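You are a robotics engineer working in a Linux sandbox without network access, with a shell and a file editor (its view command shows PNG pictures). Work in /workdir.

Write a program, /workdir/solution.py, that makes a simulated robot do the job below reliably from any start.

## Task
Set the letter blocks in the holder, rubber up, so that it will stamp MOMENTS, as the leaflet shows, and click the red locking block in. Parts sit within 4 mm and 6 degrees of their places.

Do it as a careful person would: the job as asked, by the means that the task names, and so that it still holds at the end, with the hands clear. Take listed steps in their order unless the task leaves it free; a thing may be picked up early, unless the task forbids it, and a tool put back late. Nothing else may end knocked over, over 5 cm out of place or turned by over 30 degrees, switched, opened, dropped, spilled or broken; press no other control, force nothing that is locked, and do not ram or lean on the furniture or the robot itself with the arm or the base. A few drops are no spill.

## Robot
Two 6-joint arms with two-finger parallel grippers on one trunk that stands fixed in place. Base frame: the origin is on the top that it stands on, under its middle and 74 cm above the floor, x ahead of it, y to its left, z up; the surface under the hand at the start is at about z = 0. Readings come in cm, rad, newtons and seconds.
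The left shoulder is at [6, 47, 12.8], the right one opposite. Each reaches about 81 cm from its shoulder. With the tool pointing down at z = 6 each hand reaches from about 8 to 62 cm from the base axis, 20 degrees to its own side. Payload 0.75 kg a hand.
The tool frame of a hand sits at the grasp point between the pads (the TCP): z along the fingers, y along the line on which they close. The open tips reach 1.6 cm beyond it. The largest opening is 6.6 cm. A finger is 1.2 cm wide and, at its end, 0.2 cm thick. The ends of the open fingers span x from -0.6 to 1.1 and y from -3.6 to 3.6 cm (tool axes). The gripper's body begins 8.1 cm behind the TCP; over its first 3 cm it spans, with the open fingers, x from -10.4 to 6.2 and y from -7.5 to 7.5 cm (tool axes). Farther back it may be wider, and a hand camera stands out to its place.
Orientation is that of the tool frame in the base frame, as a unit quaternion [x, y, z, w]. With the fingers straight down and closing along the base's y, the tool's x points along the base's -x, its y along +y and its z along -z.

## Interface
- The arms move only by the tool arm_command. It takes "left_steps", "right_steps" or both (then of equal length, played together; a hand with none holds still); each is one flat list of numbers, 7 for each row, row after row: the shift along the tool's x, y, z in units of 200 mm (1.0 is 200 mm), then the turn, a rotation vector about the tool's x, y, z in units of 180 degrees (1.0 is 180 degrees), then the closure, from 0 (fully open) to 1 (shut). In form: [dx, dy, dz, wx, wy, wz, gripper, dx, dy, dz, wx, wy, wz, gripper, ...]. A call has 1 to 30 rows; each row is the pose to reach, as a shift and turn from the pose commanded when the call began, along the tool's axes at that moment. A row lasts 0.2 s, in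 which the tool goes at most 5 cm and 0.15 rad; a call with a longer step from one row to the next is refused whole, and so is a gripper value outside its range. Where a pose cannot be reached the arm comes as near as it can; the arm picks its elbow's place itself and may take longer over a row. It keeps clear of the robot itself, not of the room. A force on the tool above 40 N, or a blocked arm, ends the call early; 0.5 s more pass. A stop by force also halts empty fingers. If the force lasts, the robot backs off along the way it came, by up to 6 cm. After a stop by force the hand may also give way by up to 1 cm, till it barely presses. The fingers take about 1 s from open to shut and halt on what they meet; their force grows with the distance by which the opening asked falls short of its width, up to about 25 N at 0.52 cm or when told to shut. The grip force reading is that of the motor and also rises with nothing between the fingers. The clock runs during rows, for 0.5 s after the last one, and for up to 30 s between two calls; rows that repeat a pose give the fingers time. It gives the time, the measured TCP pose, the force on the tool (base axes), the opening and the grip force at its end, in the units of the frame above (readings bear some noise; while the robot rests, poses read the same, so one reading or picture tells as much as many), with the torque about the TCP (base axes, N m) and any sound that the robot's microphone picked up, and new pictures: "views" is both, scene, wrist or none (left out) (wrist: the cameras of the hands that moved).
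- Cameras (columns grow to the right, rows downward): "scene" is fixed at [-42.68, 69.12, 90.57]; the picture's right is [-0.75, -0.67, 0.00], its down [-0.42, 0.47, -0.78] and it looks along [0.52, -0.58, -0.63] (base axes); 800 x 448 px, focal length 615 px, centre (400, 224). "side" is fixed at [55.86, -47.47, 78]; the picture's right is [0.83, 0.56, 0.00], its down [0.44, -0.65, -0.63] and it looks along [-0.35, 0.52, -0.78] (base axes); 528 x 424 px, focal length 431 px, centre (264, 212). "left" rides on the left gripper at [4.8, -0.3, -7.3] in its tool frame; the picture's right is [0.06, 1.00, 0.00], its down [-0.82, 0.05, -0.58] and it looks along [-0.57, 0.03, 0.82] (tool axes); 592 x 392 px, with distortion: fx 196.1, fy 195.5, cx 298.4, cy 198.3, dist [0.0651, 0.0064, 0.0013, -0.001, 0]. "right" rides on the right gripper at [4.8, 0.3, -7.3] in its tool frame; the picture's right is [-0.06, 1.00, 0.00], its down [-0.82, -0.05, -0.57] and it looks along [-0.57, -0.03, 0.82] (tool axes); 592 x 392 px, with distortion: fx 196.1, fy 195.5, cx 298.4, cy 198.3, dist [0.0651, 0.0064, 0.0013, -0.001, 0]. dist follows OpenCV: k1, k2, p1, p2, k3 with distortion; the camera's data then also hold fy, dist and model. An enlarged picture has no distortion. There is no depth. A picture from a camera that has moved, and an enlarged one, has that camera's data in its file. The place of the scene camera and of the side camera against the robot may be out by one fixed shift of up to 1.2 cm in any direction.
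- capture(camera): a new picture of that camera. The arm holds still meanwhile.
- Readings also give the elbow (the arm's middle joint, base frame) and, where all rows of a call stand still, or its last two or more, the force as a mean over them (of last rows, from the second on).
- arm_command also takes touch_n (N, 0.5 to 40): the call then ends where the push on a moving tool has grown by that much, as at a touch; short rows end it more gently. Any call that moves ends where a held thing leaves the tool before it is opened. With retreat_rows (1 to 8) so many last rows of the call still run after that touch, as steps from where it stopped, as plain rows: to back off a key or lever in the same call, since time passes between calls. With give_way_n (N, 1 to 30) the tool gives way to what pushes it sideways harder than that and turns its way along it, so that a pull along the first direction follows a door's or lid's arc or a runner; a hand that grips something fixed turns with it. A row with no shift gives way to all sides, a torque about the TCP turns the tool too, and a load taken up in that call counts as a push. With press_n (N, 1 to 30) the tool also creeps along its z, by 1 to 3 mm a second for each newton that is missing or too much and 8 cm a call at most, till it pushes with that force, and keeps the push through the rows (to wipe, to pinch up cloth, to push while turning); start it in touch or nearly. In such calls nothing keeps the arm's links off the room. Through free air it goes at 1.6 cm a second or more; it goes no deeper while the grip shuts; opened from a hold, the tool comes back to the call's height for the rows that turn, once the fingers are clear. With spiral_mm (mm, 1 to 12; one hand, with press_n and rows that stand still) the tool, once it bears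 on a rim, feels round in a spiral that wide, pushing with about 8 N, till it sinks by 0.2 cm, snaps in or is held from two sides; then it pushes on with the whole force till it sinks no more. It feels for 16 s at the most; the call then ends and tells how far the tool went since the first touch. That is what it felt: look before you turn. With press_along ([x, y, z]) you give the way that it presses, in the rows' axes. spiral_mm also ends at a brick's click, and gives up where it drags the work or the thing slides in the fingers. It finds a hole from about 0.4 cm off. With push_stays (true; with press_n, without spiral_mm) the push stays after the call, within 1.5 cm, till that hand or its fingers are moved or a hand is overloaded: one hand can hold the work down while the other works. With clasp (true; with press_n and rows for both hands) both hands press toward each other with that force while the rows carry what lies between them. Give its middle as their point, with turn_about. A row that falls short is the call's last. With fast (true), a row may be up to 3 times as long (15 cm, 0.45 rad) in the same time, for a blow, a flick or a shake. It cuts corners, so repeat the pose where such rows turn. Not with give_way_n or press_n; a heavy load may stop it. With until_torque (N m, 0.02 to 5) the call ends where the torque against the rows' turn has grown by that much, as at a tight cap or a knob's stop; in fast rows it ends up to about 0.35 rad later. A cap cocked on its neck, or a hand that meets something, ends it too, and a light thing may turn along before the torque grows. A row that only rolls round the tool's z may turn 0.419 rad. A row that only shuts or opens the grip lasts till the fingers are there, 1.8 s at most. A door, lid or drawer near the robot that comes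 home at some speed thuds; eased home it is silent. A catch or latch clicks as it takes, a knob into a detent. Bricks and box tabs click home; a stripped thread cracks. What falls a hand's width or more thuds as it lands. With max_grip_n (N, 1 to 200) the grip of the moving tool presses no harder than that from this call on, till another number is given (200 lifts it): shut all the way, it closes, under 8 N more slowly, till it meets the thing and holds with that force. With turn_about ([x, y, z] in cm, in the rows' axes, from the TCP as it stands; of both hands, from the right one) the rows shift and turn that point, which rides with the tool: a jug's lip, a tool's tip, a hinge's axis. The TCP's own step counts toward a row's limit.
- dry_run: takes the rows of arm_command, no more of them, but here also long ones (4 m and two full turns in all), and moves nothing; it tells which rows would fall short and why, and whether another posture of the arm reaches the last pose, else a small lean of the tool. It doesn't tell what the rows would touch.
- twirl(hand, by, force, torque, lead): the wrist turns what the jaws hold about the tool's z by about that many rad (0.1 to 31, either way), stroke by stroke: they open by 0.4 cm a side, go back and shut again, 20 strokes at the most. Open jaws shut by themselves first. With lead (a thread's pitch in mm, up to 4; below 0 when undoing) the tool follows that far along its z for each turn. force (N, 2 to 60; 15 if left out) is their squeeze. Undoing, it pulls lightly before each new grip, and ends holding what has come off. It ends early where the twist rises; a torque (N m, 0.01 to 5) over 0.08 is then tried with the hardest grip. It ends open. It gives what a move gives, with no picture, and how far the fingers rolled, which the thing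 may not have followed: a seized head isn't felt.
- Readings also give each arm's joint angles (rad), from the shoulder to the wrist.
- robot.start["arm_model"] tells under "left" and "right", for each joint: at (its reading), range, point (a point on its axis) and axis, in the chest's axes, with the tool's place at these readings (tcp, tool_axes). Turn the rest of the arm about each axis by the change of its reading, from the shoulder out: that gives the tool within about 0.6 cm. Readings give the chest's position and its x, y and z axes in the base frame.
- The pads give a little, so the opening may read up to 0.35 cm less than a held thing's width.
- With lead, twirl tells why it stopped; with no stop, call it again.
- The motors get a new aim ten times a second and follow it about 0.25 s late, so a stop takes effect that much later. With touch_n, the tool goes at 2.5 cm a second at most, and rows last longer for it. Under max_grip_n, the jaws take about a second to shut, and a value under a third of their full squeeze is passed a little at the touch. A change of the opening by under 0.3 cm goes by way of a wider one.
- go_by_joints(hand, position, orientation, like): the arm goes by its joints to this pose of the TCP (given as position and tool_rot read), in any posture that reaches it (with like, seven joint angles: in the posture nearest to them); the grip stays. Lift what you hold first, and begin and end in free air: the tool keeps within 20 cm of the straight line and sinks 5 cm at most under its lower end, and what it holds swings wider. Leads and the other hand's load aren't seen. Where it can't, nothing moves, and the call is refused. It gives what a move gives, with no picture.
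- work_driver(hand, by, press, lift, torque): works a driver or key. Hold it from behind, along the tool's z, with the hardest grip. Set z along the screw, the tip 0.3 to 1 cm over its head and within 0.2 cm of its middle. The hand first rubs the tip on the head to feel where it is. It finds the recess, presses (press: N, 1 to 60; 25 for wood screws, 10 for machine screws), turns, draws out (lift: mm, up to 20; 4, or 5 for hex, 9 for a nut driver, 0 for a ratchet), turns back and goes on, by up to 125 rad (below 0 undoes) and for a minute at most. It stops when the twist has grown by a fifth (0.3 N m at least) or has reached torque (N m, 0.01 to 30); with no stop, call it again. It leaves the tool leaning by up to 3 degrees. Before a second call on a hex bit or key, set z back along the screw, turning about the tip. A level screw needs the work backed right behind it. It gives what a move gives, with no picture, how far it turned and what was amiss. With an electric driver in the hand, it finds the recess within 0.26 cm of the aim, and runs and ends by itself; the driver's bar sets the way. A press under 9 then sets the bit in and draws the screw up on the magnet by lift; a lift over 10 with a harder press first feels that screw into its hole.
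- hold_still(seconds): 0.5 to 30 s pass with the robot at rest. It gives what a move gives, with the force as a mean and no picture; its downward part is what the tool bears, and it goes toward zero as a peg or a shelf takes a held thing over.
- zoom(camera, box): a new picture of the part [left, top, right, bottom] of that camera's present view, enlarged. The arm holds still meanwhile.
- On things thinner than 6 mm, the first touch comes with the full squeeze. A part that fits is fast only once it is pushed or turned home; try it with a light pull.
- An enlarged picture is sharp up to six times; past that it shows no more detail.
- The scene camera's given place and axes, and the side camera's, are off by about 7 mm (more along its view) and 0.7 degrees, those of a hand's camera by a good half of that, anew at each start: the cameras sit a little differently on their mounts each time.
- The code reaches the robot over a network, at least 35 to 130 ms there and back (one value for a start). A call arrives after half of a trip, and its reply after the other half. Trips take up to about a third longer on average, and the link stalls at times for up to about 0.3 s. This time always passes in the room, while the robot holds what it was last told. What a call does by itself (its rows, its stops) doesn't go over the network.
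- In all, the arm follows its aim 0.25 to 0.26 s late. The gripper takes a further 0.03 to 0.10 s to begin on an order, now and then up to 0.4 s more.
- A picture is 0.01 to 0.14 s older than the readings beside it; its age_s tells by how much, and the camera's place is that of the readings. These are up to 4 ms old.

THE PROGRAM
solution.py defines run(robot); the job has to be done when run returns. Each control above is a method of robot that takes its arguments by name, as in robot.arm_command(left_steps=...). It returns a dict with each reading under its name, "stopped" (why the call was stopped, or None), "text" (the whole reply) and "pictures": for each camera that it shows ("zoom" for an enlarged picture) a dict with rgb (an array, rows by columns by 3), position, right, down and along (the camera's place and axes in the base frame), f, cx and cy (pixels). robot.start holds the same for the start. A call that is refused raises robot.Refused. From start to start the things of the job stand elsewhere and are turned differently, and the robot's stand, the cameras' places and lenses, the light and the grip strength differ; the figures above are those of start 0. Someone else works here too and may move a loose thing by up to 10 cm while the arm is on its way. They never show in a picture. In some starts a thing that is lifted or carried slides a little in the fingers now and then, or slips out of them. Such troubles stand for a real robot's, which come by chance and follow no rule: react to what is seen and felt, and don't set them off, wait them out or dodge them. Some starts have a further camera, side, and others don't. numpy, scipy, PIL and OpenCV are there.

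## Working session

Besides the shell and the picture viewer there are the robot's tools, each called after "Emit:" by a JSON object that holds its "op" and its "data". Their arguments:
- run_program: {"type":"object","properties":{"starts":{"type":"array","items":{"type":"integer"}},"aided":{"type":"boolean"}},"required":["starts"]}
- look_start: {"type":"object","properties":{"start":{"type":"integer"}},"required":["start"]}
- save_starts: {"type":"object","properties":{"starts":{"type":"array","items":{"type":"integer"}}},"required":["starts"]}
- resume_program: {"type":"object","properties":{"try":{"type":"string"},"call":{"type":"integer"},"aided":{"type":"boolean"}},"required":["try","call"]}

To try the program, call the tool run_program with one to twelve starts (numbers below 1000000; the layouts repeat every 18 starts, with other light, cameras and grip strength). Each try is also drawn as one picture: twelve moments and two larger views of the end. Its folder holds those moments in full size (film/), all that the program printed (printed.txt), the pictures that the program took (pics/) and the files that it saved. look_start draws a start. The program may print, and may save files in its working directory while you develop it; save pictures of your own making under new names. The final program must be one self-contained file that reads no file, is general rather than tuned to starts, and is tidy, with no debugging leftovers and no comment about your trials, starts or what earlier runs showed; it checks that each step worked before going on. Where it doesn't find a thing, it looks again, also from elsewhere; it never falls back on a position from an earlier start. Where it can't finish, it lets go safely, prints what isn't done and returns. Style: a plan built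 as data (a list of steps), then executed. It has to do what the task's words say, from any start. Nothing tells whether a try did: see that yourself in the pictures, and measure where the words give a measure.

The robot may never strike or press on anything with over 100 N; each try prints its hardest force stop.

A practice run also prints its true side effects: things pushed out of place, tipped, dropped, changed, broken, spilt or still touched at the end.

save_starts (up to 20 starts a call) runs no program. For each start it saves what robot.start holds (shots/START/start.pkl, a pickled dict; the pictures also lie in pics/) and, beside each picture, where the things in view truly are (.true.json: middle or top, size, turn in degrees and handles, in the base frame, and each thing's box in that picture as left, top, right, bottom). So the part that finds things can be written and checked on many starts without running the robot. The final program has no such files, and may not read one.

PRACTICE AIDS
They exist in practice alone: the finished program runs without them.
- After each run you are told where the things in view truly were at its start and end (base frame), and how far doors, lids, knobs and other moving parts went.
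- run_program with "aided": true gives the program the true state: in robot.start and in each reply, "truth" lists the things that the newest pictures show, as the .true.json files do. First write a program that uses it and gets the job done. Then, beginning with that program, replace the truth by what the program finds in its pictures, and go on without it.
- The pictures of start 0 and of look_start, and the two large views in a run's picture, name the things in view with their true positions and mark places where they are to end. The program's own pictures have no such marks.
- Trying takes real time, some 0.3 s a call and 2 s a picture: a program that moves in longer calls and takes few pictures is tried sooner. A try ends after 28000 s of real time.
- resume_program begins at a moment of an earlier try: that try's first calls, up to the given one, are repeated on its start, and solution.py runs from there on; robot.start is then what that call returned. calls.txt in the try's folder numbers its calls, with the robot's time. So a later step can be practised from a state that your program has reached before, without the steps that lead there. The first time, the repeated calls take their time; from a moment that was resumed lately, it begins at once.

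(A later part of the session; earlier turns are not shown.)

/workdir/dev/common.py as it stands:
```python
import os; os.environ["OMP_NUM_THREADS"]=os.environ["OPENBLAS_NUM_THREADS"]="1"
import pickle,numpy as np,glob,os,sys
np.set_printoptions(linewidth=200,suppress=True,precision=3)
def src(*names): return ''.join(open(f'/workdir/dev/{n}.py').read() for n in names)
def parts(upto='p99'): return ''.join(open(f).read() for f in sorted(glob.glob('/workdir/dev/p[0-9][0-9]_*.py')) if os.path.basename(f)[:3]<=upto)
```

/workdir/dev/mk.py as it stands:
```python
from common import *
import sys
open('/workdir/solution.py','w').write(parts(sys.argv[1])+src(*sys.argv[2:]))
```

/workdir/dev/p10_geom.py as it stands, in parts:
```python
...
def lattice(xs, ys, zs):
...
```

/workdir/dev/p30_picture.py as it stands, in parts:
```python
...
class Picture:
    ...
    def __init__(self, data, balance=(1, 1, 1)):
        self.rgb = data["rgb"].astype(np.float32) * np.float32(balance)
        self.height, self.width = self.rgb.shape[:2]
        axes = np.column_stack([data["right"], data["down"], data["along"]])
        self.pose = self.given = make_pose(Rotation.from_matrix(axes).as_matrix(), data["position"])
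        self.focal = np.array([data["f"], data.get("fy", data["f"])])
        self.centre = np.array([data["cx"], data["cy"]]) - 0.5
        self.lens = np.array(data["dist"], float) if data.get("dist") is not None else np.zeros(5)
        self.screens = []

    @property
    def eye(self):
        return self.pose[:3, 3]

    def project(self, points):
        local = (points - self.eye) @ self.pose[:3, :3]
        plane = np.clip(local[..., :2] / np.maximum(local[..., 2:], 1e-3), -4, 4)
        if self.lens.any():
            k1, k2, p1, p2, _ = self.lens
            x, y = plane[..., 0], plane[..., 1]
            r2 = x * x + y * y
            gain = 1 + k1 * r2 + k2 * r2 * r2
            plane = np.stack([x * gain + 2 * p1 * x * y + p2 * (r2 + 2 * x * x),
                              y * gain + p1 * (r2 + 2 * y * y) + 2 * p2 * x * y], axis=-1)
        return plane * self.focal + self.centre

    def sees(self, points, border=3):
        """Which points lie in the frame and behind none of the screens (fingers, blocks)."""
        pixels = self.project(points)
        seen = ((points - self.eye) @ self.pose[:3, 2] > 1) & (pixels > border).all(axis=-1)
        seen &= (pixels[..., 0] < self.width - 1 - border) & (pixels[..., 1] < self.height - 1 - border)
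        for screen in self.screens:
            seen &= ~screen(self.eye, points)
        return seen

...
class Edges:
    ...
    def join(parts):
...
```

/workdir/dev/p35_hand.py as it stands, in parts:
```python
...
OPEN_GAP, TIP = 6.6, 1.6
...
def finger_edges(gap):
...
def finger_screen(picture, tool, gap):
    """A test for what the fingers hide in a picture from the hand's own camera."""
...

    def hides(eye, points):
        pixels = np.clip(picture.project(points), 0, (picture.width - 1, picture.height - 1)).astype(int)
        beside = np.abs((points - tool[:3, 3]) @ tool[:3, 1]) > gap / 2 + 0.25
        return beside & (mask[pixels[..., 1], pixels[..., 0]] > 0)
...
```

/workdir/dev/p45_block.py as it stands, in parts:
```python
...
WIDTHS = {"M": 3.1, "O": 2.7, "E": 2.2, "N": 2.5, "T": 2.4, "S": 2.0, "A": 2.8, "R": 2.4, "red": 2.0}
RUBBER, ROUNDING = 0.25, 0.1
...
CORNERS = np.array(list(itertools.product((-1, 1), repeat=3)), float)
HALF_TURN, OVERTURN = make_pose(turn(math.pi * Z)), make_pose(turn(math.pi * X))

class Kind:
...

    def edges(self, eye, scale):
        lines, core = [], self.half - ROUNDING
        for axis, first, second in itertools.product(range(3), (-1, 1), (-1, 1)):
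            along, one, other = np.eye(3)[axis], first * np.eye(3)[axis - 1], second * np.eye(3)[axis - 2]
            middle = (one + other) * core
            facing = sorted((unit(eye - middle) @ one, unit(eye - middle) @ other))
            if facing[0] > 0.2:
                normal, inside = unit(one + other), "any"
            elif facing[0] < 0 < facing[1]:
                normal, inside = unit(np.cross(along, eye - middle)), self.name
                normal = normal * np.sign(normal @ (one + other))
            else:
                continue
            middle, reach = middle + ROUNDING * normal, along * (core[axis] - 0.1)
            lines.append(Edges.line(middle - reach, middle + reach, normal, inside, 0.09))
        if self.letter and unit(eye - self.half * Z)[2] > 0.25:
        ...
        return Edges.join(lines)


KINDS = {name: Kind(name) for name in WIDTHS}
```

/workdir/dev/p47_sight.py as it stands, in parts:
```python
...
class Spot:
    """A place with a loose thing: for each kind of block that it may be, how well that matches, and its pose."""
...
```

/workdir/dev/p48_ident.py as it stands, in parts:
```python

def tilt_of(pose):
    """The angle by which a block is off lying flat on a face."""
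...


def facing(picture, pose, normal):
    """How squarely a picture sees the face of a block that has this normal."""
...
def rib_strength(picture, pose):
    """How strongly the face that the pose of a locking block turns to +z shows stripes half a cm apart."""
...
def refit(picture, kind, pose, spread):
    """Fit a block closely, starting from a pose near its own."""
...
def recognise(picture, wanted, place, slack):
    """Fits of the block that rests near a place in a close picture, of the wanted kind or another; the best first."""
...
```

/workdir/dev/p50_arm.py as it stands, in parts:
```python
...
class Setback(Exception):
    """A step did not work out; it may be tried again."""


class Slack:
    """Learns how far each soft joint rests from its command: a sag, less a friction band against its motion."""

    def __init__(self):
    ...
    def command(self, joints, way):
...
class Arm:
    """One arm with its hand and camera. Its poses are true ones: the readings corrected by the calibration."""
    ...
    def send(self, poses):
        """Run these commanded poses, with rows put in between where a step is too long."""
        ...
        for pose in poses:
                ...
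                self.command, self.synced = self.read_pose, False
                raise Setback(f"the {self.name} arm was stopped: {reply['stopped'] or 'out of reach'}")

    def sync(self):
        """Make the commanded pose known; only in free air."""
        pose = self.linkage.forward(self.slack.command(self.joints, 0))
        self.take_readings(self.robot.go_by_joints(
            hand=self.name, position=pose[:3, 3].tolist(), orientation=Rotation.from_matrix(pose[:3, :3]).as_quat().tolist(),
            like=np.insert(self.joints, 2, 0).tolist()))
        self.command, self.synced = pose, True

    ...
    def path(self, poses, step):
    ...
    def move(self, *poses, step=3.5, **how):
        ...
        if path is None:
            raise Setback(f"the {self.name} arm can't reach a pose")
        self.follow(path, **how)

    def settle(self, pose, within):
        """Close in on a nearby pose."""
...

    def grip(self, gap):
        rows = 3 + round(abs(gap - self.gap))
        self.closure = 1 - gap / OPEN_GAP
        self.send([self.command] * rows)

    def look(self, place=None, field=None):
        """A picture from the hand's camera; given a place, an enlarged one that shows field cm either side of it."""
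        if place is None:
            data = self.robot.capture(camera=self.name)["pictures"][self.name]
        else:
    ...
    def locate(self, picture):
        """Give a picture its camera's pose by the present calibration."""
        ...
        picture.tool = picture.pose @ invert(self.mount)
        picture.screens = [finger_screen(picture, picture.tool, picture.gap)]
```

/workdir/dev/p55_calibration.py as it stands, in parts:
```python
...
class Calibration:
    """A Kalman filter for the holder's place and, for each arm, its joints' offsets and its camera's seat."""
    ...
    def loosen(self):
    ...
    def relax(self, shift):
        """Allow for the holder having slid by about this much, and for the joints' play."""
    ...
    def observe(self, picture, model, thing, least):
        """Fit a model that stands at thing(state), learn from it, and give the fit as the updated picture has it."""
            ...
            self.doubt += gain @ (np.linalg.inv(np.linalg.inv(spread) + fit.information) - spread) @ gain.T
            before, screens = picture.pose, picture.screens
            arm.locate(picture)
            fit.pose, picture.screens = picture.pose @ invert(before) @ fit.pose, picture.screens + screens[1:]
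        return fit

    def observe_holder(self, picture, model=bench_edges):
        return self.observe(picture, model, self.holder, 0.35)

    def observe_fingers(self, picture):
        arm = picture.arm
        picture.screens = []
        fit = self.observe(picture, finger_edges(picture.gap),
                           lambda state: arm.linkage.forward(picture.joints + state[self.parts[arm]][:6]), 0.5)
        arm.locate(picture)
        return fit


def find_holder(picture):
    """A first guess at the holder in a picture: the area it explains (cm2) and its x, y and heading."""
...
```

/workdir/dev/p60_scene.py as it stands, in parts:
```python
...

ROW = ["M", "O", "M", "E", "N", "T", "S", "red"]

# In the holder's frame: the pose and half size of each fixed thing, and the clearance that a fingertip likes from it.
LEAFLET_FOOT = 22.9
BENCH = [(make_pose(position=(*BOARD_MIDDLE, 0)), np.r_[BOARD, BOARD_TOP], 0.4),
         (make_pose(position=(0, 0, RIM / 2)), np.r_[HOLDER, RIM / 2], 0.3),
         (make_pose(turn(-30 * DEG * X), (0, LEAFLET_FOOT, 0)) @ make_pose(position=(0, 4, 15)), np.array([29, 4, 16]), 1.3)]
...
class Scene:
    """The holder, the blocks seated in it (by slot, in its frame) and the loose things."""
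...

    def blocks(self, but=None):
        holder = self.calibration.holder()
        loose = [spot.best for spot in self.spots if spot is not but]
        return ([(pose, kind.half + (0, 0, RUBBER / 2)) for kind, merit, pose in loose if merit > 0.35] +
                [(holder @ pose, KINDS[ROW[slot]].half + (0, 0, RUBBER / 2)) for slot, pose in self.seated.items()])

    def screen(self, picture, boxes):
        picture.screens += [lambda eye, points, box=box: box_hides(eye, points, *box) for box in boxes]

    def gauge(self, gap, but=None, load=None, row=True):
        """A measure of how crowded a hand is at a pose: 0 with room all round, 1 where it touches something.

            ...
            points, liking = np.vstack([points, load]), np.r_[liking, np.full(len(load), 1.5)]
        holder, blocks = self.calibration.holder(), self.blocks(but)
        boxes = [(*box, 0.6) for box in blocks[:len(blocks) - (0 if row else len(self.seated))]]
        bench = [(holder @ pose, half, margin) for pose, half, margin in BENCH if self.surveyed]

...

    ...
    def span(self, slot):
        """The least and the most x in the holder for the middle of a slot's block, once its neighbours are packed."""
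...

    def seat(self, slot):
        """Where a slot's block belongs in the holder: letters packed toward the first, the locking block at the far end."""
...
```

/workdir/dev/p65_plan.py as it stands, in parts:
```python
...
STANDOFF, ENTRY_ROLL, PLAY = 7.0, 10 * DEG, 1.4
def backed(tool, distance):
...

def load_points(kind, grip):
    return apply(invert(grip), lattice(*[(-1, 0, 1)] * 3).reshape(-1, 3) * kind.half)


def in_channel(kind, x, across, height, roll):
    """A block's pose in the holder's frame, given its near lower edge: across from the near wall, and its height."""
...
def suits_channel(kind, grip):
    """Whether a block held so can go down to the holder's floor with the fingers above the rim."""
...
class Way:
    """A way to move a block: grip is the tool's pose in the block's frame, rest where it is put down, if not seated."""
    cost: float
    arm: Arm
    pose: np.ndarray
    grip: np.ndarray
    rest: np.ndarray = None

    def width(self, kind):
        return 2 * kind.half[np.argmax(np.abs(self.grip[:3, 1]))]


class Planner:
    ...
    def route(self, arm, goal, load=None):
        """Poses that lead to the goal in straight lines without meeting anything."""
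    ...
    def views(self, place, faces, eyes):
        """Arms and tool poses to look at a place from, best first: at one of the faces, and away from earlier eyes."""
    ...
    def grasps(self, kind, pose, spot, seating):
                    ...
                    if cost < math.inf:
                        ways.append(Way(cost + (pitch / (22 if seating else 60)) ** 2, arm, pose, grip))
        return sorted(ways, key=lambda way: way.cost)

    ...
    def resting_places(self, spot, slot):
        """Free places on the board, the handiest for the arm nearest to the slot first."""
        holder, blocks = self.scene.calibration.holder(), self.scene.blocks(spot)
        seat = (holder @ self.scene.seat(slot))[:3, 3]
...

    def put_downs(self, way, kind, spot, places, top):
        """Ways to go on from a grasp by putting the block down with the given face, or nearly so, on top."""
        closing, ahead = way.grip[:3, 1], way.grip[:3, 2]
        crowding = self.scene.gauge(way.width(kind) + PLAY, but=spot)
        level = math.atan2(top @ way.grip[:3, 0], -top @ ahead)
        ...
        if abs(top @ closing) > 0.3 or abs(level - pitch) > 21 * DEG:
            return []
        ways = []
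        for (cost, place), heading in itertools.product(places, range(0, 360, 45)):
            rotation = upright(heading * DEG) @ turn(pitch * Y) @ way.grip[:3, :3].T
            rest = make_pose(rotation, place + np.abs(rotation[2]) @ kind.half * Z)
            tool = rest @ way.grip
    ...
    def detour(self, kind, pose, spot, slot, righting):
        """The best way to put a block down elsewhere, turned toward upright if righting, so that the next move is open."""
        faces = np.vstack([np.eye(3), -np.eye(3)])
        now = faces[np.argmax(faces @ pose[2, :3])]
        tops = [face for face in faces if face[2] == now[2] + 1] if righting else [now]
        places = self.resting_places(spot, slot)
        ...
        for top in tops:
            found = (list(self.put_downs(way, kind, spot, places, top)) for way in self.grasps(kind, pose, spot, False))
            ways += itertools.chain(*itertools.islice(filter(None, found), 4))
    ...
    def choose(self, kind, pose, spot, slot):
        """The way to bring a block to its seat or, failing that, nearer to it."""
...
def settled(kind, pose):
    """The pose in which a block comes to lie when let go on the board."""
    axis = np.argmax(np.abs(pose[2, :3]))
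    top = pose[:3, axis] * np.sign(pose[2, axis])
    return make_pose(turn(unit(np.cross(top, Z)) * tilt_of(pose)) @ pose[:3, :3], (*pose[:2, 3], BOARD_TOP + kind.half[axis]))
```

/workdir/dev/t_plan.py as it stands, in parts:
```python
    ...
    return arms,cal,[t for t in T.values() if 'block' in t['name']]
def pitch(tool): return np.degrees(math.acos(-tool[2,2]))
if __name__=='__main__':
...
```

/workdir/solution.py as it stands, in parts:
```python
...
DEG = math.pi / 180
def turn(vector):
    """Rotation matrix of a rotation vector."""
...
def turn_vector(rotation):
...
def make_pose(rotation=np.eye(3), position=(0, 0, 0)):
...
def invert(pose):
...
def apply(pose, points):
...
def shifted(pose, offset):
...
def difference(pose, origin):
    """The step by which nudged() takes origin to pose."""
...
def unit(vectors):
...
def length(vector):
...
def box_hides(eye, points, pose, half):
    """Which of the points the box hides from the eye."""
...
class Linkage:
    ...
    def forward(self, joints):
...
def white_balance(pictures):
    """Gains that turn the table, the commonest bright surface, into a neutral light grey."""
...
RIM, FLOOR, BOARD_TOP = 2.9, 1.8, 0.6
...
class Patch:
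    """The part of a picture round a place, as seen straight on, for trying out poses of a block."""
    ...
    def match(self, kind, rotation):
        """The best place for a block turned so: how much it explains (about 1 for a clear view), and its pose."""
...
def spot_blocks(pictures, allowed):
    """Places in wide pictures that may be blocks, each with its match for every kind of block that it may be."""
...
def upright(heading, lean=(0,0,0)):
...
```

```bash
cd /workdir/dev; sed -i 's/math.acos(-tool\[2,2\])/math.acos(min(1,-tool[2,2]))/' t_plan.py; python - <<'E'
def sub(f,*pairs):
    s=open(f).read()
    for a,b in pairs:
        assert a in s,(f,a)
        s=s.replace(a,b)
    open(f,'w').write(s)
sub('p30_picture.py',("        self.screens = []\n","        self.fingers, self.boxes = None, []\n"),
('"""Which points lie in the frame and behind none of the screens (fingers, blocks)."""','"""Which points lie in the frame and behind neither the fingers nor one of the boxes."""'),
('''        for screen in self.screens:
            seen &= ~screen(self.eye, points)
        return seen''','''        for box in self.boxes:
            seen &= ~box_hides(self.eye, points, *box)
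        return seen & ~self.fingers(points) if self.fingers else seen'''))
sub('p35_hand.py',("def hides(eye, points)","def hides(points)"))
sub('p50_arm.py',("picture.screens = [finger_screen(picture, picture.tool, picture.gap)]","picture.fingers = finger_screen(picture, picture.tool, picture.gap)"),
('''    """A step did not work out; it may be tried again."""
''','''    """A step did not work out; it may be tried again."""


class NoWay(Setback):
    """A move could not be planned; nothing has moved."""
'''),('''raise Setback(f"the {self.name} arm can't reach a pose")''','''raise NoWay(f"the {self.name} arm can't reach a pose")'''),
('''    def sync(self):
        """Make the commanded pose known; only in free air."""
        pose = self.linkage.forward(self.slack.command(self.joints, 0))
''','''    def sync(self, joints=None):
        """Make the commanded pose known by going to given joint angles, or to the present ones; only in free air."""
        joints = self.joints if joints is None else joints
        pose = self.linkage.forward(self.slack.command(joints, 0))
'''),("like=np.insert(self.joints, 2, 0)","like=np.insert(joints, 2, 0)"),
('''    def grip(self, gap):
        rows = 3 + round(abs(gap - self.gap))
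        self.closure = 1 - gap / OPEN_GAP
        self.send([self.command] * rows)
''','''    def grip(self, gap):
        if self.closure != 1 - gap / OPEN_GAP:
            self.closure = 1 - gap / OPEN_GAP
            self.send([self.command] * (3 + round(abs(gap - self.gap))))

    @property
    def holding(self):
        return self.closure == 1 and self.gap > 1.4
'''))
sub('p55_calibration.py',('''            before, screens = picture.pose, picture.screens
            arm.locate(picture)
            fit.pose, picture.screens = picture.pose @ invert(before) @ fit.pose, picture.screens + screens[1:]
''','''            before = picture.pose
            arm.locate(picture)
            fit.pose = picture.pose @ invert(before) @ fit.pose
'''),('''        return self.observe(picture, model, self.holder, 0.35)
''','''        picture.arm.locate(picture)
        return self.observe(picture, model, self.holder, 0.35)
'''),('''        picture.screens = []
        fit = self.observe(picture, finger_edges(picture.gap),
                           lambda state: arm.linkage.forward(picture.joints + state[self.parts[arm]][:6]), 0.5)
        arm.locate(picture)
        return fit
''','''        arm.locate(picture)
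        picture.fingers = None
        self.observe(picture, finger_edges(picture.gap),
                     lambda state: arm.linkage.forward(picture.joints + state[self.parts[arm]][:6]), 0.5)

    def start_afresh(self, pictures):
        """Find the holder without a guess, and the arms' errors with it."""
        guesses = sorted(((*find_holder(picture), picture) for picture in pictures), key=lambda guess: -guess[0])
        self.state[:3] = guesses[0][1]
        for _ in range(2):
            self.loosen()
            for picture in pictures:
                self.observe_fingers(picture)
            supports = [self.observe_holder(picture).support for _, _, picture in guesses]
        return supports
'''))
sub('p60_scene.py',('''    def screen(self, picture, boxes):
        picture.screens += [lambda eye, points, box=box: box_hides(eye, points, *box) for box in boxes]

''',''),('''    def blocks(self, but=None):
        holder = self.calibration.holder()
        loose = [spot.best for spot in self.spots if spot is not but]
        return ([(pose, kind.half + (0, 0, RUBBER / 2)) for kind, merit, pose in loose if merit > 0.35] +
                [(holder @ pose, KINDS[ROW[slot]].half + (0, 0, RUBBER / 2)) for slot, pose in self.seated.items()])
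''','''    def loose(self, but=None):
        guesses = [spot.best for spot in self.spots if spot is not but]
        return [kind.box(pose) for kind, merit, pose in guesses if merit > SURE]

    def row(self, but=None):
        holder = self.calibration.holder()
        return [KINDS[ROW[slot]].box(holder @ pose) for slot, pose in self.seated.items() if slot != but]
'''),('''        holder, blocks = self.calibration.holder(), self.blocks(but)
        boxes = [(*box, 0.6) for box in blocks[:len(blocks) - (0 if row else len(self.seated))]]
''','''        holder = self.calibration.holder()
        boxes = [(*box, 0.6) for box in self.loose(but) + (self.row() if row else [])]
'''),('''"S", "red"]
''','''"S", "red"]
SURE = 0.35  # the match from which a spot is taken for a block
'''))
sub('p45_block.py',('''    def edges(self''','''    def box(self, pose):
        return pose @ make_pose(position=RUBBER / 2 * Z), self.half + RUBBER / 2 * Z

    def edges(self'''))
sub('p65_plan.py',("self.scene.blocks(spot)","self.scene.loose(spot)"),("raise Setback","raise NoWay"),
('''    cost: float
    arm: Arm
''','''    cost: float
    arm: Arm
    kind: Kind
'''),('''    def width(self, kind):
        return 2 * kind.half[np.argmax(np.abs(self.grip[:3, 1]))]
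''','''    @property
    def width(self):
        return 2 * self.kind.half[np.argmax(np.abs(self.grip[:3, 1]))]

    @property
    def load(self):
        return apply(invert(self.grip), lattice(*[(-1, 0, 1)] * 3).reshape(-1, 3) * self.kind.half)
'''),('''def load_points(kind, grip):
    return apply(invert(grip), lattice(*[(-1, 0, 1)] * 3).reshape(-1, 3) * kind.half)


''',''),("** 2, arm, pose, grip)","** 2, arm, kind, pose, grip)"),("way.width(kind)","way.width"),
("def put_downs(self, way, kind, spot","def put_downs(self, way, spot"),("self.put_downs(way, kind, spot","self.put_downs(way, spot"),
("np.abs(rotation[2]) @ kind.half * Z","np.abs(rotation[2]) @ way.kind.half * Z"),("            return []\n        ways = []\n        for (cost","            return\n        ways = []\n        for (cost"),
("faces = np.vstack([np.eye(3), -np.eye(3)])\n        now = faces[np.argmax(faces @ pose[2, :3])]","now = top_face(pose)"),("for face in faces if face[2]","for face in FACES if face[2]"),
('''    axis = np.argmax(np.abs(pose[2, :3]))
    top = pose[:3, axis] * np.sign(pose[2, axis])
    return make_pose(turn(unit(np.cross(top, Z)) * tilt_of(pose)) @ pose[:3, :3], (*pose[:2, 3], BOARD_TOP + kind.half[axis]))
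''','''    top = top_face(pose)
    righted = turn(unit(np.cross(pose[:3, :3] @ top, Z)) * tilt_of(pose)) @ pose[:3, :3]
    return make_pose(righted, (*pose[:2, 3], BOARD_TOP + np.abs(top) @ kind.half))
'''))
sub('p48_ident.py',('''def tilt_of''','''def top_face(pose):
    return FACES[np.argmax(FACES @ pose[2, :3])]


def tilt_of'''))
sub('p45_block.py',("HALF_TURN, OVERTURN","FACES = np.vstack([np.eye(3), -np.eye(3)])\nHALF_TURN, OVERTURN"))
E
cat > sub.py <<'E'
def sub(f,*pairs):
    s=open('/workdir/dev/'+f).read()
    for a,b in pairs:
        assert s.count(a)>=1,(f,a)
        s=s.replace(a,b)
    open('/workdir/dev/'+f,'w').write(s)
E
cat > p70_job.py <<'E'


# ---------------------------------------------------------------- the job

# Views of the table for the left hand, mirrored for the right: x, y, z, heading and lean in degrees.
SURVEY = [(24, 40, 24, 90, 0), (27, 27, 24, 70, 8), (21, 14, 24, 105, -6), (24, 2, 23, 90, 0)]
SURVEY_CHANGES = [(0, 0, 0, 0, 0), (-3, -4, -3, -30, 12), (4, -3, -2, 30, -10)]


class Job:
    def __init__(self, robot):
        self.arms = [Arm(robot, name) for name in ("left", "right")]
        self.calibration = Calibration(self.arms)
        self.scene = Scene(self.calibration)
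        self.planner = Planner(self.arms, self.scene)
        self.held, self.locked, self.surveys, self.mistaken = None, False, 0, []

    # -------- moving about

    @staticmethod
    def parking(arm):
        return make_pose(upright(arm.side * 90 * DEG), (27, arm.side * 44, 22))

    def park(self, arms=None):
        for arm in arms or self.arms:
            if not arm.synced:
                arm.sync()
            if length((arm.pose - self.parking(arm))[:3, 3]) > 3:
                arm.move(*self.planner.route(arm, self.parking(arm)))

    def travel(self, arm, goal):
        self.park([other for other in self.arms if other is not arm])
        arm.move(*self.planner.route(arm, goal, self.held.load if self.held else None))

    def withdraw(self, arm):
        """Take the hand up, clear of the things on the table."""
        rise = 9.5 - arm.pose[2, 3]
        if rise > 0.5:
            for poses in ([backed(arm.pose, min(rise, STANDOFF))], [shifted(arm.pose, rise * Z)], [backed(arm.pose, 4)]):
                poses = [shifted(arm.pose, min(rise, 2.5) * Z)] * arm.holding + poses
                if arm.path(poses, 1.5):
                    return arm.move(*poses, step=1.5, touching=True)

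    # -------- looking

    def survey(self):
        """Look over the whole table, from other places than last time, for the holder and the loose blocks."""
        self.park()
        pictures, change = [], SURVEY_CHANGES[self.surveys % len(SURVEY_CHANGES)]
        self.surveys += 1
        for arm in self.arms:
            arm.grip(OPEN_GAP)
            for x, y, z, heading, lean in np.add(SURVEY, change):
                try:
                    self.travel(arm, make_pose(turn(lean * DEG * Y) @ upright(arm.side * heading * DEG), (x, arm.side * y, z)))
                except NoWay:
                    continue
                pictures.append(arm.look())
            if not self.scene.surveyed:
                own = [picture for picture in pictures if picture.arm is arm]
                gains = np.float32(white_balance([picture.rgb for picture in own]))
                arm.balance = arm.balance * gains
                for picture in own:
                    picture.rgb *= gains
        supports = [0]
        if self.scene.surveyed:
            self.calibration.relax(0.5)
            supports = [self.calibration.observe_holder(picture).support for picture in pictures]
        if np.median(supports) < 0.4:
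            supports = self.calibration.start_afresh(pictures)
        if np.median(supports) < 0.4:
            raise Setback("the holder is not in sight")
        self.scene.surveyed = True
        for picture in pictures:
            picture.arm.locate(picture)
            picture.boxes = self.scene.row() + [(make_pose(position=(0, 0, 4)), np.array([3.5, 3.5, 6]))]
        along = apply(self.calibration.holder(), lattice(np.arange(-10, 10.1, 2.5), 0, 2.2).reshape(-1, 3))
        self.scene.spots = spot_blocks(pictures, self.scene.allows, along)
        note("survey", np.round(supports, 2), self.calibration.state[:3].round(2), [(s.best[0].name, round(s.best[1], 2), s.best[2][:2, 3].round(1).tolist()) for s in self.scene.spots if s.best[1] > 0.25])  # dev

    def examine(self, spot, kind):
        """Look at a spot closely, from more sides till its block shows its marked face; tell if it is of this kind."""
        pose, eyes, plain, faces, found = spot.guesses[kind][1], [], [], [], None
        for _ in range(3):
            place = np.r_[pose[:2, 3], pose[2, 3] if found else 1.8]
            for arm, tool in self.planner.views(place, faces, eyes)[:12]:
                try:
                    self.travel(arm, tool)
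                    break
                except NoWay:
                    continue
            else:
                break
            picture = arm.look(place, 4.8)
            eyes.append(picture.eye)
            fits = recognise(picture, kind, place, 2.0)
            note("examine", kind.name, arm.name, [(f.kind.name, round(f.merit, 2), round(f.support, 2), round(tilt_of(f.pose) / DEG)) for f in fits[:3]], fit=fits[0] if fits else None, picture=picture)  # dev
            if not fits:
                if found or len(eyes) > 1:
                    break
                continue
            found, marked = read_marks(picture, fits, plain)
            pose = found.pose
            if marked:
                break
            unseen = [face for face in FACES @ pose[:3, :3].T if face[2] > -0.5 and all(face @ other < 0.7 for other in plain)]
            faces = [face for face in unseen if face @ pose[:3, 2] > 0.7] or unseen
        if found:
            spot.guesses = {found.kind: (1.0, pose)}
        else:
            self.scene.spots.remove(spot)
        return found is not None and found.kind is kind

    def find(self, kind):
        """A spot with a loose block of this kind, looked at closely."""
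        def rank(spot):
            merit, pose = spot.guesses[kind]
            return any(length((pose - other)[:2, 3]) < 1.5 for other in self.mistaken), -min(merit, 0.6), pose[1, 3]

        spots = [spot for spot in self.scene.spots if spot.guesses.get(kind, (0,))[0] > max(spot.best[1] - 0.3, 0.15)]
        for spot in sorted(spots, key=rank)[:3]:
            merit, pose = spot.guesses[kind]
            if self.examine(spot, kind):
                return spot
            self.mistaken.append(pose)
            if merit > 0.6:
                break
        raise Setback(f"{kind.name} is not in sight")

    def follow_up(self, arm, kind, pose, doubt):
        """See again where a loose block lies, before the hand comes nearer."""
        picture = arm.look(pose[:3, 3], 3.4)
        fit = refit(picture, kind, pose, [doubt, doubt, doubt, 0.03, 0.03, 0.04])
        note("follow", round(fit.merit, 2), round(fit.support, 2), difference(fit.pose, pose)[:3].round(2), (difference(fit.pose, pose)[3:] / DEG).round(1), fit=fit, picture=picture, quiet=True)  # dev
        if fit.merit < 0.4 or fit.support < 0.35:
            raise Setback(f"{kind.name} is no longer where it was")
        return fit.pose

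    def measure_grip(self, picture):
        """See how the held block sits in the fingers."""
        way, axes = self.held, np.kron(np.eye(2), picture.tool[:3, :3])
        pose = picture.tool @ invert(way.grip)
        picture.boxes = []
        fit = refit(picture, way.kind, pose, axes @ np.diag([0.25, 0.08, 0.25, 0.02, 0.08, 0.02]) ** 2 @ axes.T)
        if fit.merit < 0.5 or fit.support < 0.45:
            patch = Patch(picture, pose[:3, 3], 1.5)
            _, guess = max((patch.match(way.kind, turn(angle * DEG * picture.tool[:3, 1]) @ pose[:3, :3])
                            for angle in range(-45, 46, 5)), key=lambda one: one[0])
            other = refit(picture, way.kind, guess, axes @ np.diag([0.5, 0.1, 0.6, 0.03, 0.12, 0.03]) ** 2 @ axes.T)
            fit = max(fit, other, key=lambda one: one.merit + one.support)
        note("grip", round(fit.merit, 2), round(fit.support, 2), (axes.T @ difference(fit.pose, pose) / np.repeat([1, DEG], 3)).round(2), fit=fit, picture=picture, quiet=True)  # dev
        if not way.arm.holding or fit.merit < 0.3 or fit.support < 0.3:
            raise Setback(f"{way.kind.name} is not held as it should be")
        way.grip = invert(fit.pose) @ picture.tool

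    def sight_holder(self, picture, boxes):
        """The holder's pose as this picture shows it."""
        picture.boxes = boxes + self.scene.loose()
        self.calibration.relax(0.15)
        fit = self.calibration.observe_holder(picture)
        note("holder", round(fit.support, 2), fit.count, difference(fit.pose, self.calibration.holder())[:3].round(2), (difference(fit.pose, self.calibration.holder())[3:] / DEG).round(1), holder=fit, picture=picture, quiet=True)  # dev
        if fit.support < 0.35:
            raise Setback("the holder is not where it was")
        return fit.pose

    def sight_seated(self, picture, holder, slot, boxes=()):
        """A slot's block in the holder's frame if the picture shows it sitting there, else None."""
        kind, pose = KINDS[ROW[slot]], self.scene.seated[slot]
        picture.boxes = [*self.scene.row(but=slot), *boxes, (holder @ BENCH[1][0] @ make_pose(position=-0.1 * Z), BENCH[1][1])]
        fit = refit(picture, kind, holder @ pose, [0.2, 0.2, 0.15, 0.03, 0.03, 0.02])
        error = difference(invert(holder) @ fit.pose, self.scene.seat(slot))
        note("seated", kind.name, round(fit.merit, 2), round(fit.support, 2), error[:3].round(2), (error[3:] / DEG).round(1), fit=fit, picture=picture)  # dev
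        if fit.merit > 0.25 and fit.support > 0.35 and np.abs(error[1:3]).max() < 0.4 and length(error[3:]) < 6 * DEG:
            return shifted(self.scene.seat(slot), error[0] * X)
        return None

    # -------- handling a block

    def take(self, way, spot):
        arm, pose = way.arm, way.pose
        self.travel(arm, backed(pose @ way.grip, STANDOFF))
        arm.grip(way.width + PLAY)
        for distance, doubt in ((2.2, 0.35), (0, 0.15), (0, 0.15)):
            pose = self.follow_up(arm, way.kind, pose, doubt)
            arm.settle(backed(pose @ way.grip, distance), 0.12)
        arm.grip(0)
        self.scene.spots.remove(spot)
        self.held = way
        note("took", arm.gap, difference(arm.pose, pose @ way.grip)[:3].round(2), quiet=True)  # dev
        if abs(arm.gap - way.width + 0.1) > 0.3:
            raise Setback(f"{way.kind.name} is not held squarely")
        self.withdraw(arm)

    def let_go(self):
        way, self.held = self.held, None
        way.arm.grip(way.width + PLAY)
        self.withdraw(way.arm)

    def put_down(self):
        """Stand the held block on the board; gives its new spot."""
        way, arm = self.held, self.held.arm
        tool = way.rest @ way.grip
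        self.travel(arm, backed(tool, STANDOFF))
        arm.move(shifted(tool, 2.5 * Z), step=2.0)
        self.measure_grip(arm.look(invert(way.grip @ invert(arm.pose))[:3, 3], 3.4))
        rest = tool @ invert(way.grip)
        lowest = apply(rest, CORNERS * way.kind.half)[:, 2].min()
        tool = shifted(tool, (BOARD_TOP - lowest) * Z)
        arm.settle(shifted(tool, 0.7 * Z), 0.15)
        arm.move(tool, step=0.5, touching=True)
        spot = Spot({way.kind: (1.0, settled(way.kind, rest))})
        self.let_go()
        self.scene.spots.append(spot)
        return spot

    def seat(self, slot):
        """Put the held block into the channel and slide it to its place."""
        way, arm, kind = self.held, self.held.arm, self.held.kind
        holder = self.calibration.holder()

        def tool(x, across, height, roll=ENTRY_ROLL):
            return holder @ in_channel(kind, x, across, height, roll) @ way.grip

        def block():
            return invert(holder) @ arm.pose @ invert(way.grip)

        def sight(field):
            nonlocal holder
            pose = arm.pose @ invert(way.grip)
            picture = arm.look(pose[:3, 3], field)
            holder = self.sight_holder(picture, self.scene.row() + [(pose, kind.half + 0.3)])
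            self.measure_grip(picture)
            if not suits_channel(kind, way.grip):
                raise Setback(f"{kind.name} has slid in the fingers")
            return picture

        x = self.scene.landing(slot)
        aside = 0 if slot + 1 in self.scene.seated else 0.7
        self.travel(arm, tool(x - aside, 0.25, RIM + 2.7))
        sight(20)
        if not aside:
            arm.settle(tool(x, 0.25, RIM + 2.0), 0.05)
        for attempt in range(4):
            arm.settle(tool(x - aside, 0.25, RIM + 0.6), 0.15)
            picture = sight(6)
            if slot - 1 in self.scene.seated:
                neighbour = self.sight_seated(picture, holder, slot - 1, [kind.box(arm.pose @ invert(way.grip))])
                self.scene.seated[slot - 1] = self.scene.seated[slot - 1] if neighbour is None else neighbour
            x = self.scene.landing(slot)
            arm.settle(tool(x, 0.25, RIM + 0.3), 0.06)
            arm.settle(tool(x, 0.25, RIM - 0.3), 0.06)
            note("entry", (difference(arm.pose, tool(x, 0.25, RIM - 0.3)) / np.repeat([1, DEG], 3)).round(2), arm.force)  # dev
            arm.move(tool(x, -0.3, RIM - 0.3), tool(x, -0.3, RIM - 0.75, ENTRY_ROLL / 3), step=0.25, touching=True)
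            note("in", block()[:3, 3].round(2), (turn_vector(block()[:3, :3]) / DEG).round(1), arm.force)  # dev
            if block()[2, 3] - kind.half[2] < RIM - 0.35:
                break
            arm.move(tool(x, 0.25, RIM + 0.6), step=0.5, touching=True)
        else:
            raise Setback(f"{kind.name} does not go into the channel")
        across = block()[1, 3] + 0.08
        arm.move(tool(x, across, FLOOR, 0), step=0.4, touching=True)
        home = self.scene.seat(slot)[0, 3] + (-0.3 if kind.name == "red" else 0.3)
        arm.move(tool(home, across, FLOOR, 0), step=0.3, touching=True)
        note("home", (block()[:3, 3] - self.scene.seat(slot)[:3, 3]).round(2), (turn_vector(block()[:3, :3]) / DEG).round(1), arm.force)  # dev
        if kind.name == "red":
            self.click(arm, tool(home, across, FLOOR, 0))
        else:
            arm.move(tool(block()[0, 3], across, FLOOR, 0), touching=True)
        self.scene.seated[slot] = self.scene.seat(slot)
        self.let_go()

    def click(self, arm, tool):
        """Press the seated locking block down, harder each time, till it clicks."""
        arm.heard = ""
        for force in (16, 22, 28):
            arm.move(tool, touching=True, push=-force * Z)
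            self.locked = "snap" in arm.heard or "click" in arm.heard
            note("press", force, arm.heard, arm.force)  # dev
            arm.move(arm.pose if self.locked else tool, touching=True)
            if self.locked:
                return
        raise Setback("the locking block does not click")

    def confirm(self, arm, slot):
        """Check from above that a block just set sits in its slot."""
        picture = arm.look((self.calibration.holder() @ self.scene.seat(slot))[:3, 3], 7)
        pose = self.sight_seated(picture, self.sight_holder(picture, self.scene.row()), slot)
        if pose is None:
            del self.scene.seated[slot]
            raise Setback(f"{ROW[slot]} does not sit in its slot")
        self.scene.seated[slot] = pose

    def set_block(self, slot):
        """Find a slot's block and bring it to its seat, by way of the board where it has to be turned or handed over."""
        kind = KINDS[ROW[slot]]
        spot = self.find(kind)
        for _ in range(5):
            way = self.planner.choose(kind, spot.best[2], spot, slot)
            note("way", kind.name, way.arm.name, round(way.cost, 1), round(math.acos(min(1, -(way.pose @ way.grip)[2, 2])) / DEG), None if way.rest is None else way.rest[:2, 3].round(1))  # dev
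            self.take(way, spot)
            if way.rest is None:
                self.seat(slot)
                return self.confirm(way.arm, slot)
            spot = self.put_down()
            if not self.examine(spot, kind):
                break
        raise Setback(f"{kind.name} did not come to lie as it should")

    def recover(self):
        """After a setback: free the hands, with whatever they hold put down."""
        for arm in self.arms:
            if arm.closure == 1 and not arm.holding:
                self.held = None
                arm.grip(4.4)
            self.withdraw(arm)
            if not arm.synced:
                arm.sync()
        if self.held:
            way = self.held
            pose = way.arm.pose @ invert(way.grip)
            options = self.planner.put_downs(way, None, self.planner.resting_places(None, 3), top_face(pose))
            self.held = min(options, key=lambda option: option.cost)
            self.put_down()


PLAN = [("find the holder and the blocks", Job.survey, ())]
PLAN += [(f"set the {name} block in slot {slot + 1}", Job.set_block, (slot,)) for slot, name in enumerate(ROW)]
PLAN += [("take the hands clear", Job.park, ())]


def run(robot):
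    job = Job(robot)
    for index, (title, action, arguments) in enumerate(PLAN):
        for attempt in range(4):
            try:
                if attempt:
                    job.recover()
                    job.survey()
                action(job, *arguments)
                break
            except Setback as setback:
                print(f"{title}: {setback}")
        else:
            print("Not done:", "; ".join(step[0] for step in PLAN[index:]))
            return
E
cat >> p48_ident.py <<'E'


def read_marks(picture, fits, plain):
    """The fit that best suits the faces known to be plain, whose normals it adds to, and whether its mark is in view."""
    if fits[0].kind.name == "red":
        fits = [replace(fit, pose=fit.pose @ twin) for fit in fits[:1] for twin in (np.eye(4), OVERTURN)]
        fits.sort(key=lambda fit: -facing(picture, fit.pose, fit.pose[:3, 2]))
    best = fits[0]
    note("marks", round(facing(picture, best.pose, best.pose[:3, 2]), 2), round(rib_strength(picture, best.pose), 2)) if best.kind.name == "red" else None  # dev
    if facing(picture, best.pose, best.pose[:3, 2]) > 0.3 and (best.kind.letter or rib_strength(picture, best.pose) > 1.5):
        return best, True
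    plain += [face for face in FACES @ best.pose[:3, :3].T if facing(picture, best.pose, face) > 0.35]
    return next((fit for fit in fits if all(fit.pose[:3, 2] @ face < 0.7 for face in plain)), best), False
E
python - <<'E'
from sub import sub
sub('p60_scene.py',('''    def seat(self, slot):''','''    def landing(self, slot):
        """The x at which to lower a slot's block: a little clear of its neighbours."""
        low, high = self.span(slot)
        if slot - 1 in self.seated:
            high = min(high, self.seated[slot - 1][0, 3] - (WIDTHS[ROW[slot - 1]] + WIDTHS[ROW[slot]]) / 2)
        return high - min(0.6, (high - low) / 2)

    def seat(self, slot):'''))
E
cat > rec.py <<'E'


NOTES = []
CLOCK = [None]


def note(*words, fit=None, holder=None, picture=None, quiet=False):
    log = CLOCK[0].log if CLOCK[0] else []
    text = f"[{len(log) - 1}] " + " ".join(str(word) for word in words).replace("np.float64", "").replace("'", "")
    shown = fit or holder
    if shown is not None and picture is not None:
        model = fit.kind.edges if fit else bench_edges
        edges = model(apply(invert(shown.pose), picture.eye), 10)
        points = apply(shown.pose, edges.points)
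        NOTES.append((text, len(log) - 1, picture.project(points[picture.sees(points)]).astype(np.float32), shown.pose))
    else:
        NOTES.append((text, len(log) - 1, None, None))


class Recorder:
    def __init__(self, robot):
        self._robot, self.start, self.Refused, self.log = robot, robot.start, robot.Refused, [("start", {}, robot.start)]

    def __getattr__(self, name):
        def call(**arguments):
            try:
                reply = getattr(self._robot, name)(**arguments)
            except self.Refused as refusal:
                self.log.append((name, arguments, str(refusal)))
                raise
            self.log.append((name, arguments, reply))
            return reply
        return call


plain_run = run


def run(robot):
    import pickle, builtins
    np.set_printoptions(linewidth=200, suppress=True, precision=3)
    robot = CLOCK[0] = Recorder(robot)
    globals()["print"] = lambda *words: (note("PRINT", *words), builtins.print(f"[{len(robot.log) - 1}]", *words))
    try:
        plain_run(robot)
    finally:
        pickle.dump(robot.log, open("log.pkl", "wb"))
        pickle.dump(NOTES, open("notes.pkl", "wb"))
        open("notes.txt", "w").write("\n".join(one[0] for one in NOTES) + "\n")
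E
python mk.py p99 rec; cd ..; python -m pyflakes solution.py 2>&1 | head; python -c "import solution"
```

```text
python3.13: No module named pyflakes
```

Emit:
{"op": "run_program", "data": {"starts": [11], "aided": true}}

```text
start 11: the program crashed; ended at 113 s after 48 calls; force stops 0; side effects: none; picture: runs/015_start11/film.png
truly, at the start (base frame, cm): pink letter block middle [40.1, -16.6, 2.0], turned 51.0 degrees; yellow letter block middle [26.5, -21.5, 2.0], turned -174.0 degrees; pink letter block middle [18.0, 3.5, 2.0], turned 157.0 degrees; green letter block middle [7.6, -16.9, 1.4], turned 84.0 degrees; blue letter block middle [43.2, -4.6, 2.0], turned 63.0 degrees; orange letter block middle [25.7, 9.6, 2.0], turned 29.0 degrees; white letter block middle [15.4, -6.4, 1.8], turned 122.0 degrees; red locking block middle [18.3, 17.7, 1.9], turned 147.0 degrees; purple letter block middle [36.0, -2.5, 2.0], turned -95.0 degrees; blue project board middle [30.0, -6.0, 0.7], turned -90.0 degrees; letter stamp holder middle [25.5, -6.0, 1.8], turned -90.0 degrees; grey letter block middle [30.0, -26.0, 2.0], turned -78.0 degrees; title stamp leaflet middle [58.0, -6.0, 13.3], turned -90.0 degrees
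truly, at the end (base frame, cm): pink letter block middle [25.4, -14.3, 3.2], turned -90.0 degrees; yellow letter block middle [26.5, -21.5, 2.0], turned -174.0 degrees; pink letter block middle [18.0, 3.5, 2.0], turned 157.0 degrees; green letter block middle [7.6, -16.9, 1.4], turned 84.0 degrees; blue letter block middle [43.2, -4.6, 2.0], turned 63.0 degrees; orange letter block middle [25.7, 9.6, 2.0], turned 29.0 degrees; white letter block middle [15.4, -6.4, 1.8], turned 122.0 degrees; red locking block middle [18.3, 17.7, 1.9], turned 147.0 degrees; letter stamp holder middle [25.4, -6.0, 1.8], turned -90.0 degrees; blue project board middle [30.0, -6.0, 0.7], turned -90.0 degrees; grey letter block middle [30.0, -26.0, 2.0], turned -78.0 degrees; purple letter block middle [36.0, -2.5, 2.0], turned -95.0 degrees; title stamp leaflet middle [58.0, -6.0, 13.3], turned -90.0 degrees; folded cream baby top middle [40.2, 68.6, 3.4], turned -89.0 degrees; folded blue baby top middle [40.4, 68.8, 1.4], turned -91.0 degrees; cream keepsake tray middle [40.2, 69.0, 1.3], turned -90.0 degrees
Traceback (most recent call last):
  File "solution.py", line 1671, in run
    plain_run(robot)
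    ~~~~~~~~~^^^^^^^
  File "solution.py", line 1620, in run
    action(job, *arguments)
    ~~~~~~^^^^^^^^^^^^^^^^^
  File "solution.py", line 1583, in set_block
    self.seat(slot)
    ~~~~~~~~~^^^^^^
  File "solution.py", line 1551, in seat
    self.let_go()
    ~~~~~~~~~~~^^
  File "solution.py", line 1478, in let_go
    self.withdraw(way.arm)
    ~~~~~~~~~~~~~^^^^^^^^^
  File "solution.py", line 1321, in withdraw
    poses = [shifted(arm.pose, min(rise, 2.5) * Z)] * arm.holding + poses
            ~~~~~~~~~~~~~~~~~~~~~~~~~~~~~~~~~~~~~~~~^~~~~~~~~~~~~
TypeError: can't multiply sequence by non-int of type 'numpy.bool'
```

```bash
cd /workdir/dev; python - <<'E'
from sub import sub
sub('p50_arm.py',("return self.closure == 1 and self.gap > 1.4","return bool(self.closure == 1 and self.gap > 1.4)"))
E
python mk.py p99 rec; cat ../runs/015_start11/notes.txt
```

```text
[21] survey [0.72 0.81 0.86 0.81 0.78 0.75 0.79 0.79] [25.38 -6.26 -1.58] [(A, (1.62), [36.0, -2.8]), (M, (1.51), [39.7, -17.0]), (O, (1.38), [26.1, -21.7]), (M, (1.35), [18.2, 3.0]), (T, (1.03), [25.7, 9.1]), (N, (0.97), [43.1, -4.9]), (E, (0.95), [7.7, -17.0]), (S, (0.73), [15.1, -6.4]), (R, (0.65), [29.5, -26.4]), (red, (0.59), [18.5, 17.3]), (red, (0.56), [24.5, 2.7]), (R, (0.26), [11.7, 38.1]), (R, (0.26), [16.6, 43.3])]
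[23] examine M right [(M, 1.77, 0.76, 1), (M, 1.77, 0.76, 1)]
[23] way M right 0.0 1 None
[26] follow 1.82 0.73 [ 0.01 -0.01  0.02] [0.1 0.5 0.1]
[30] follow 1.86 0.67 [ 0.05  0.01 -0.03] [ 0.  -0.2 -0.1]
[32] follow 1.82 0.65 [ 0.05 -0.01  0.  ] [-0.1  0.   0.1]
[33] took 2.9 [0.05 0.01 0.13]
[37] holder 0.89 137 [ 0.03 -0.02  0.01] [-0.  -0.1 -0. ]
[37] grip 1.87 0.73 [ 0.04 -0.02  0.27  0.4   0.92 -0.31]
[40] holder 0.87 63 [ 0.01  0.01 -0.01] [ 0.1 -0.  -0. ]
[40] grip 1.8 0.66 [-0.01 -0.01  0.02  0.18  0.78  0.38]
[43] entry [ 0.05  0.01  0.05  0.03 -0.25  0.06] [-0.1 -1.  -1.2]
[44] in [ 8.19 -0.23  3.63] [ 3.5  0.2 -0.3] [ 0.5  0.2 -0.5]
[46] home [ 0.05 -0.19  0.11] [ 0.3  0.4 -0.1] [1.1 3.1 0.6]
```

Emit:
{"op": "run_program", "data": {"starts": [11], "aided": true}}

```text
start 11: the program ran to its end; ended at 557 s after 277 calls; force stops 0; side effects: none; picture: runs/016_start11/film.png
truly, at the start (base frame, cm): pink letter block middle [40.1, -16.6, 2.0], turned 51.0 degrees; yellow letter block middle [26.5, -21.5, 2.0], turned -174.0 degrees; pink letter block middle [18.0, 3.5, 2.0], turned 157.0 degrees; green letter block middle [7.6, -16.9, 1.4], turned 84.0 degrees; blue letter block middle [43.2, -4.6, 2.0], turned 63.0 degrees; orange letter block middle [25.7, 9.6, 2.0], turned 29.0 degrees; white letter block middle [15.4, -6.4, 1.8], turned 122.0 degrees; red locking block middle [18.3, 17.7, 1.9], turned 147.0 degrees; purple letter block middle [36.0, -2.5, 2.0], turned -95.0 degrees; blue project board middle [30.0, -6.0, 0.7], turned -90.0 degrees; letter stamp holder middle [25.5, -6.0, 1.8], turned -90.0 degrees; grey letter block middle [30.0, -26.0, 2.0], turned -78.0 degrees; title stamp leaflet middle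 [58.0, -6.0, 13.3], turned -90.0 degrees
truly, at the end (base frame, cm): pink letter block middle [25.4, -14.6, 3.2], turned -90.0 degrees; yellow letter block middle [25.3, -11.7, 3.2], turned 90.0 degrees; pink letter block middle [25.3, -8.8, 3.2], turned -90.0 degrees; green letter block middle [25.4, -6.1, 3.2], turned -90.0 degrees; blue letter block middle [25.3, -3.8, 3.2], turned 90.0 degrees; orange letter block middle [25.4, -1.3, 3.2], turned -90.0 degrees; white letter block middle [25.3, 0.9, 3.2], turned -90.0 degrees; red locking block middle [25.4, 3.3, 3.1], turned -91.0 degrees; grey letter block middle [30.0, -26.0, 2.0], turned -78.0 degrees; folded cream baby top middle [40.2, 68.6, 3.4], turned -89.0 degrees; folded blue baby top middle [40.4, 68.8, 1.4], turned -91.0 degrees; cream keepsake tray middle [40.2, 69.0, 1.3], turned -90.0 degrees; green twine spool middle [61.5, 49.0, 2.5], turned 90.0 degrees; pink twine spool middle [62.5, -60.0, 2.5], turned 90.0 degrees; letter stamp holder middle [25.4, -5.9, 1.8], turned -90.0 degrees; blue project board middle [30.0, -6.0, 0.7], turned -90.0 degrees
```

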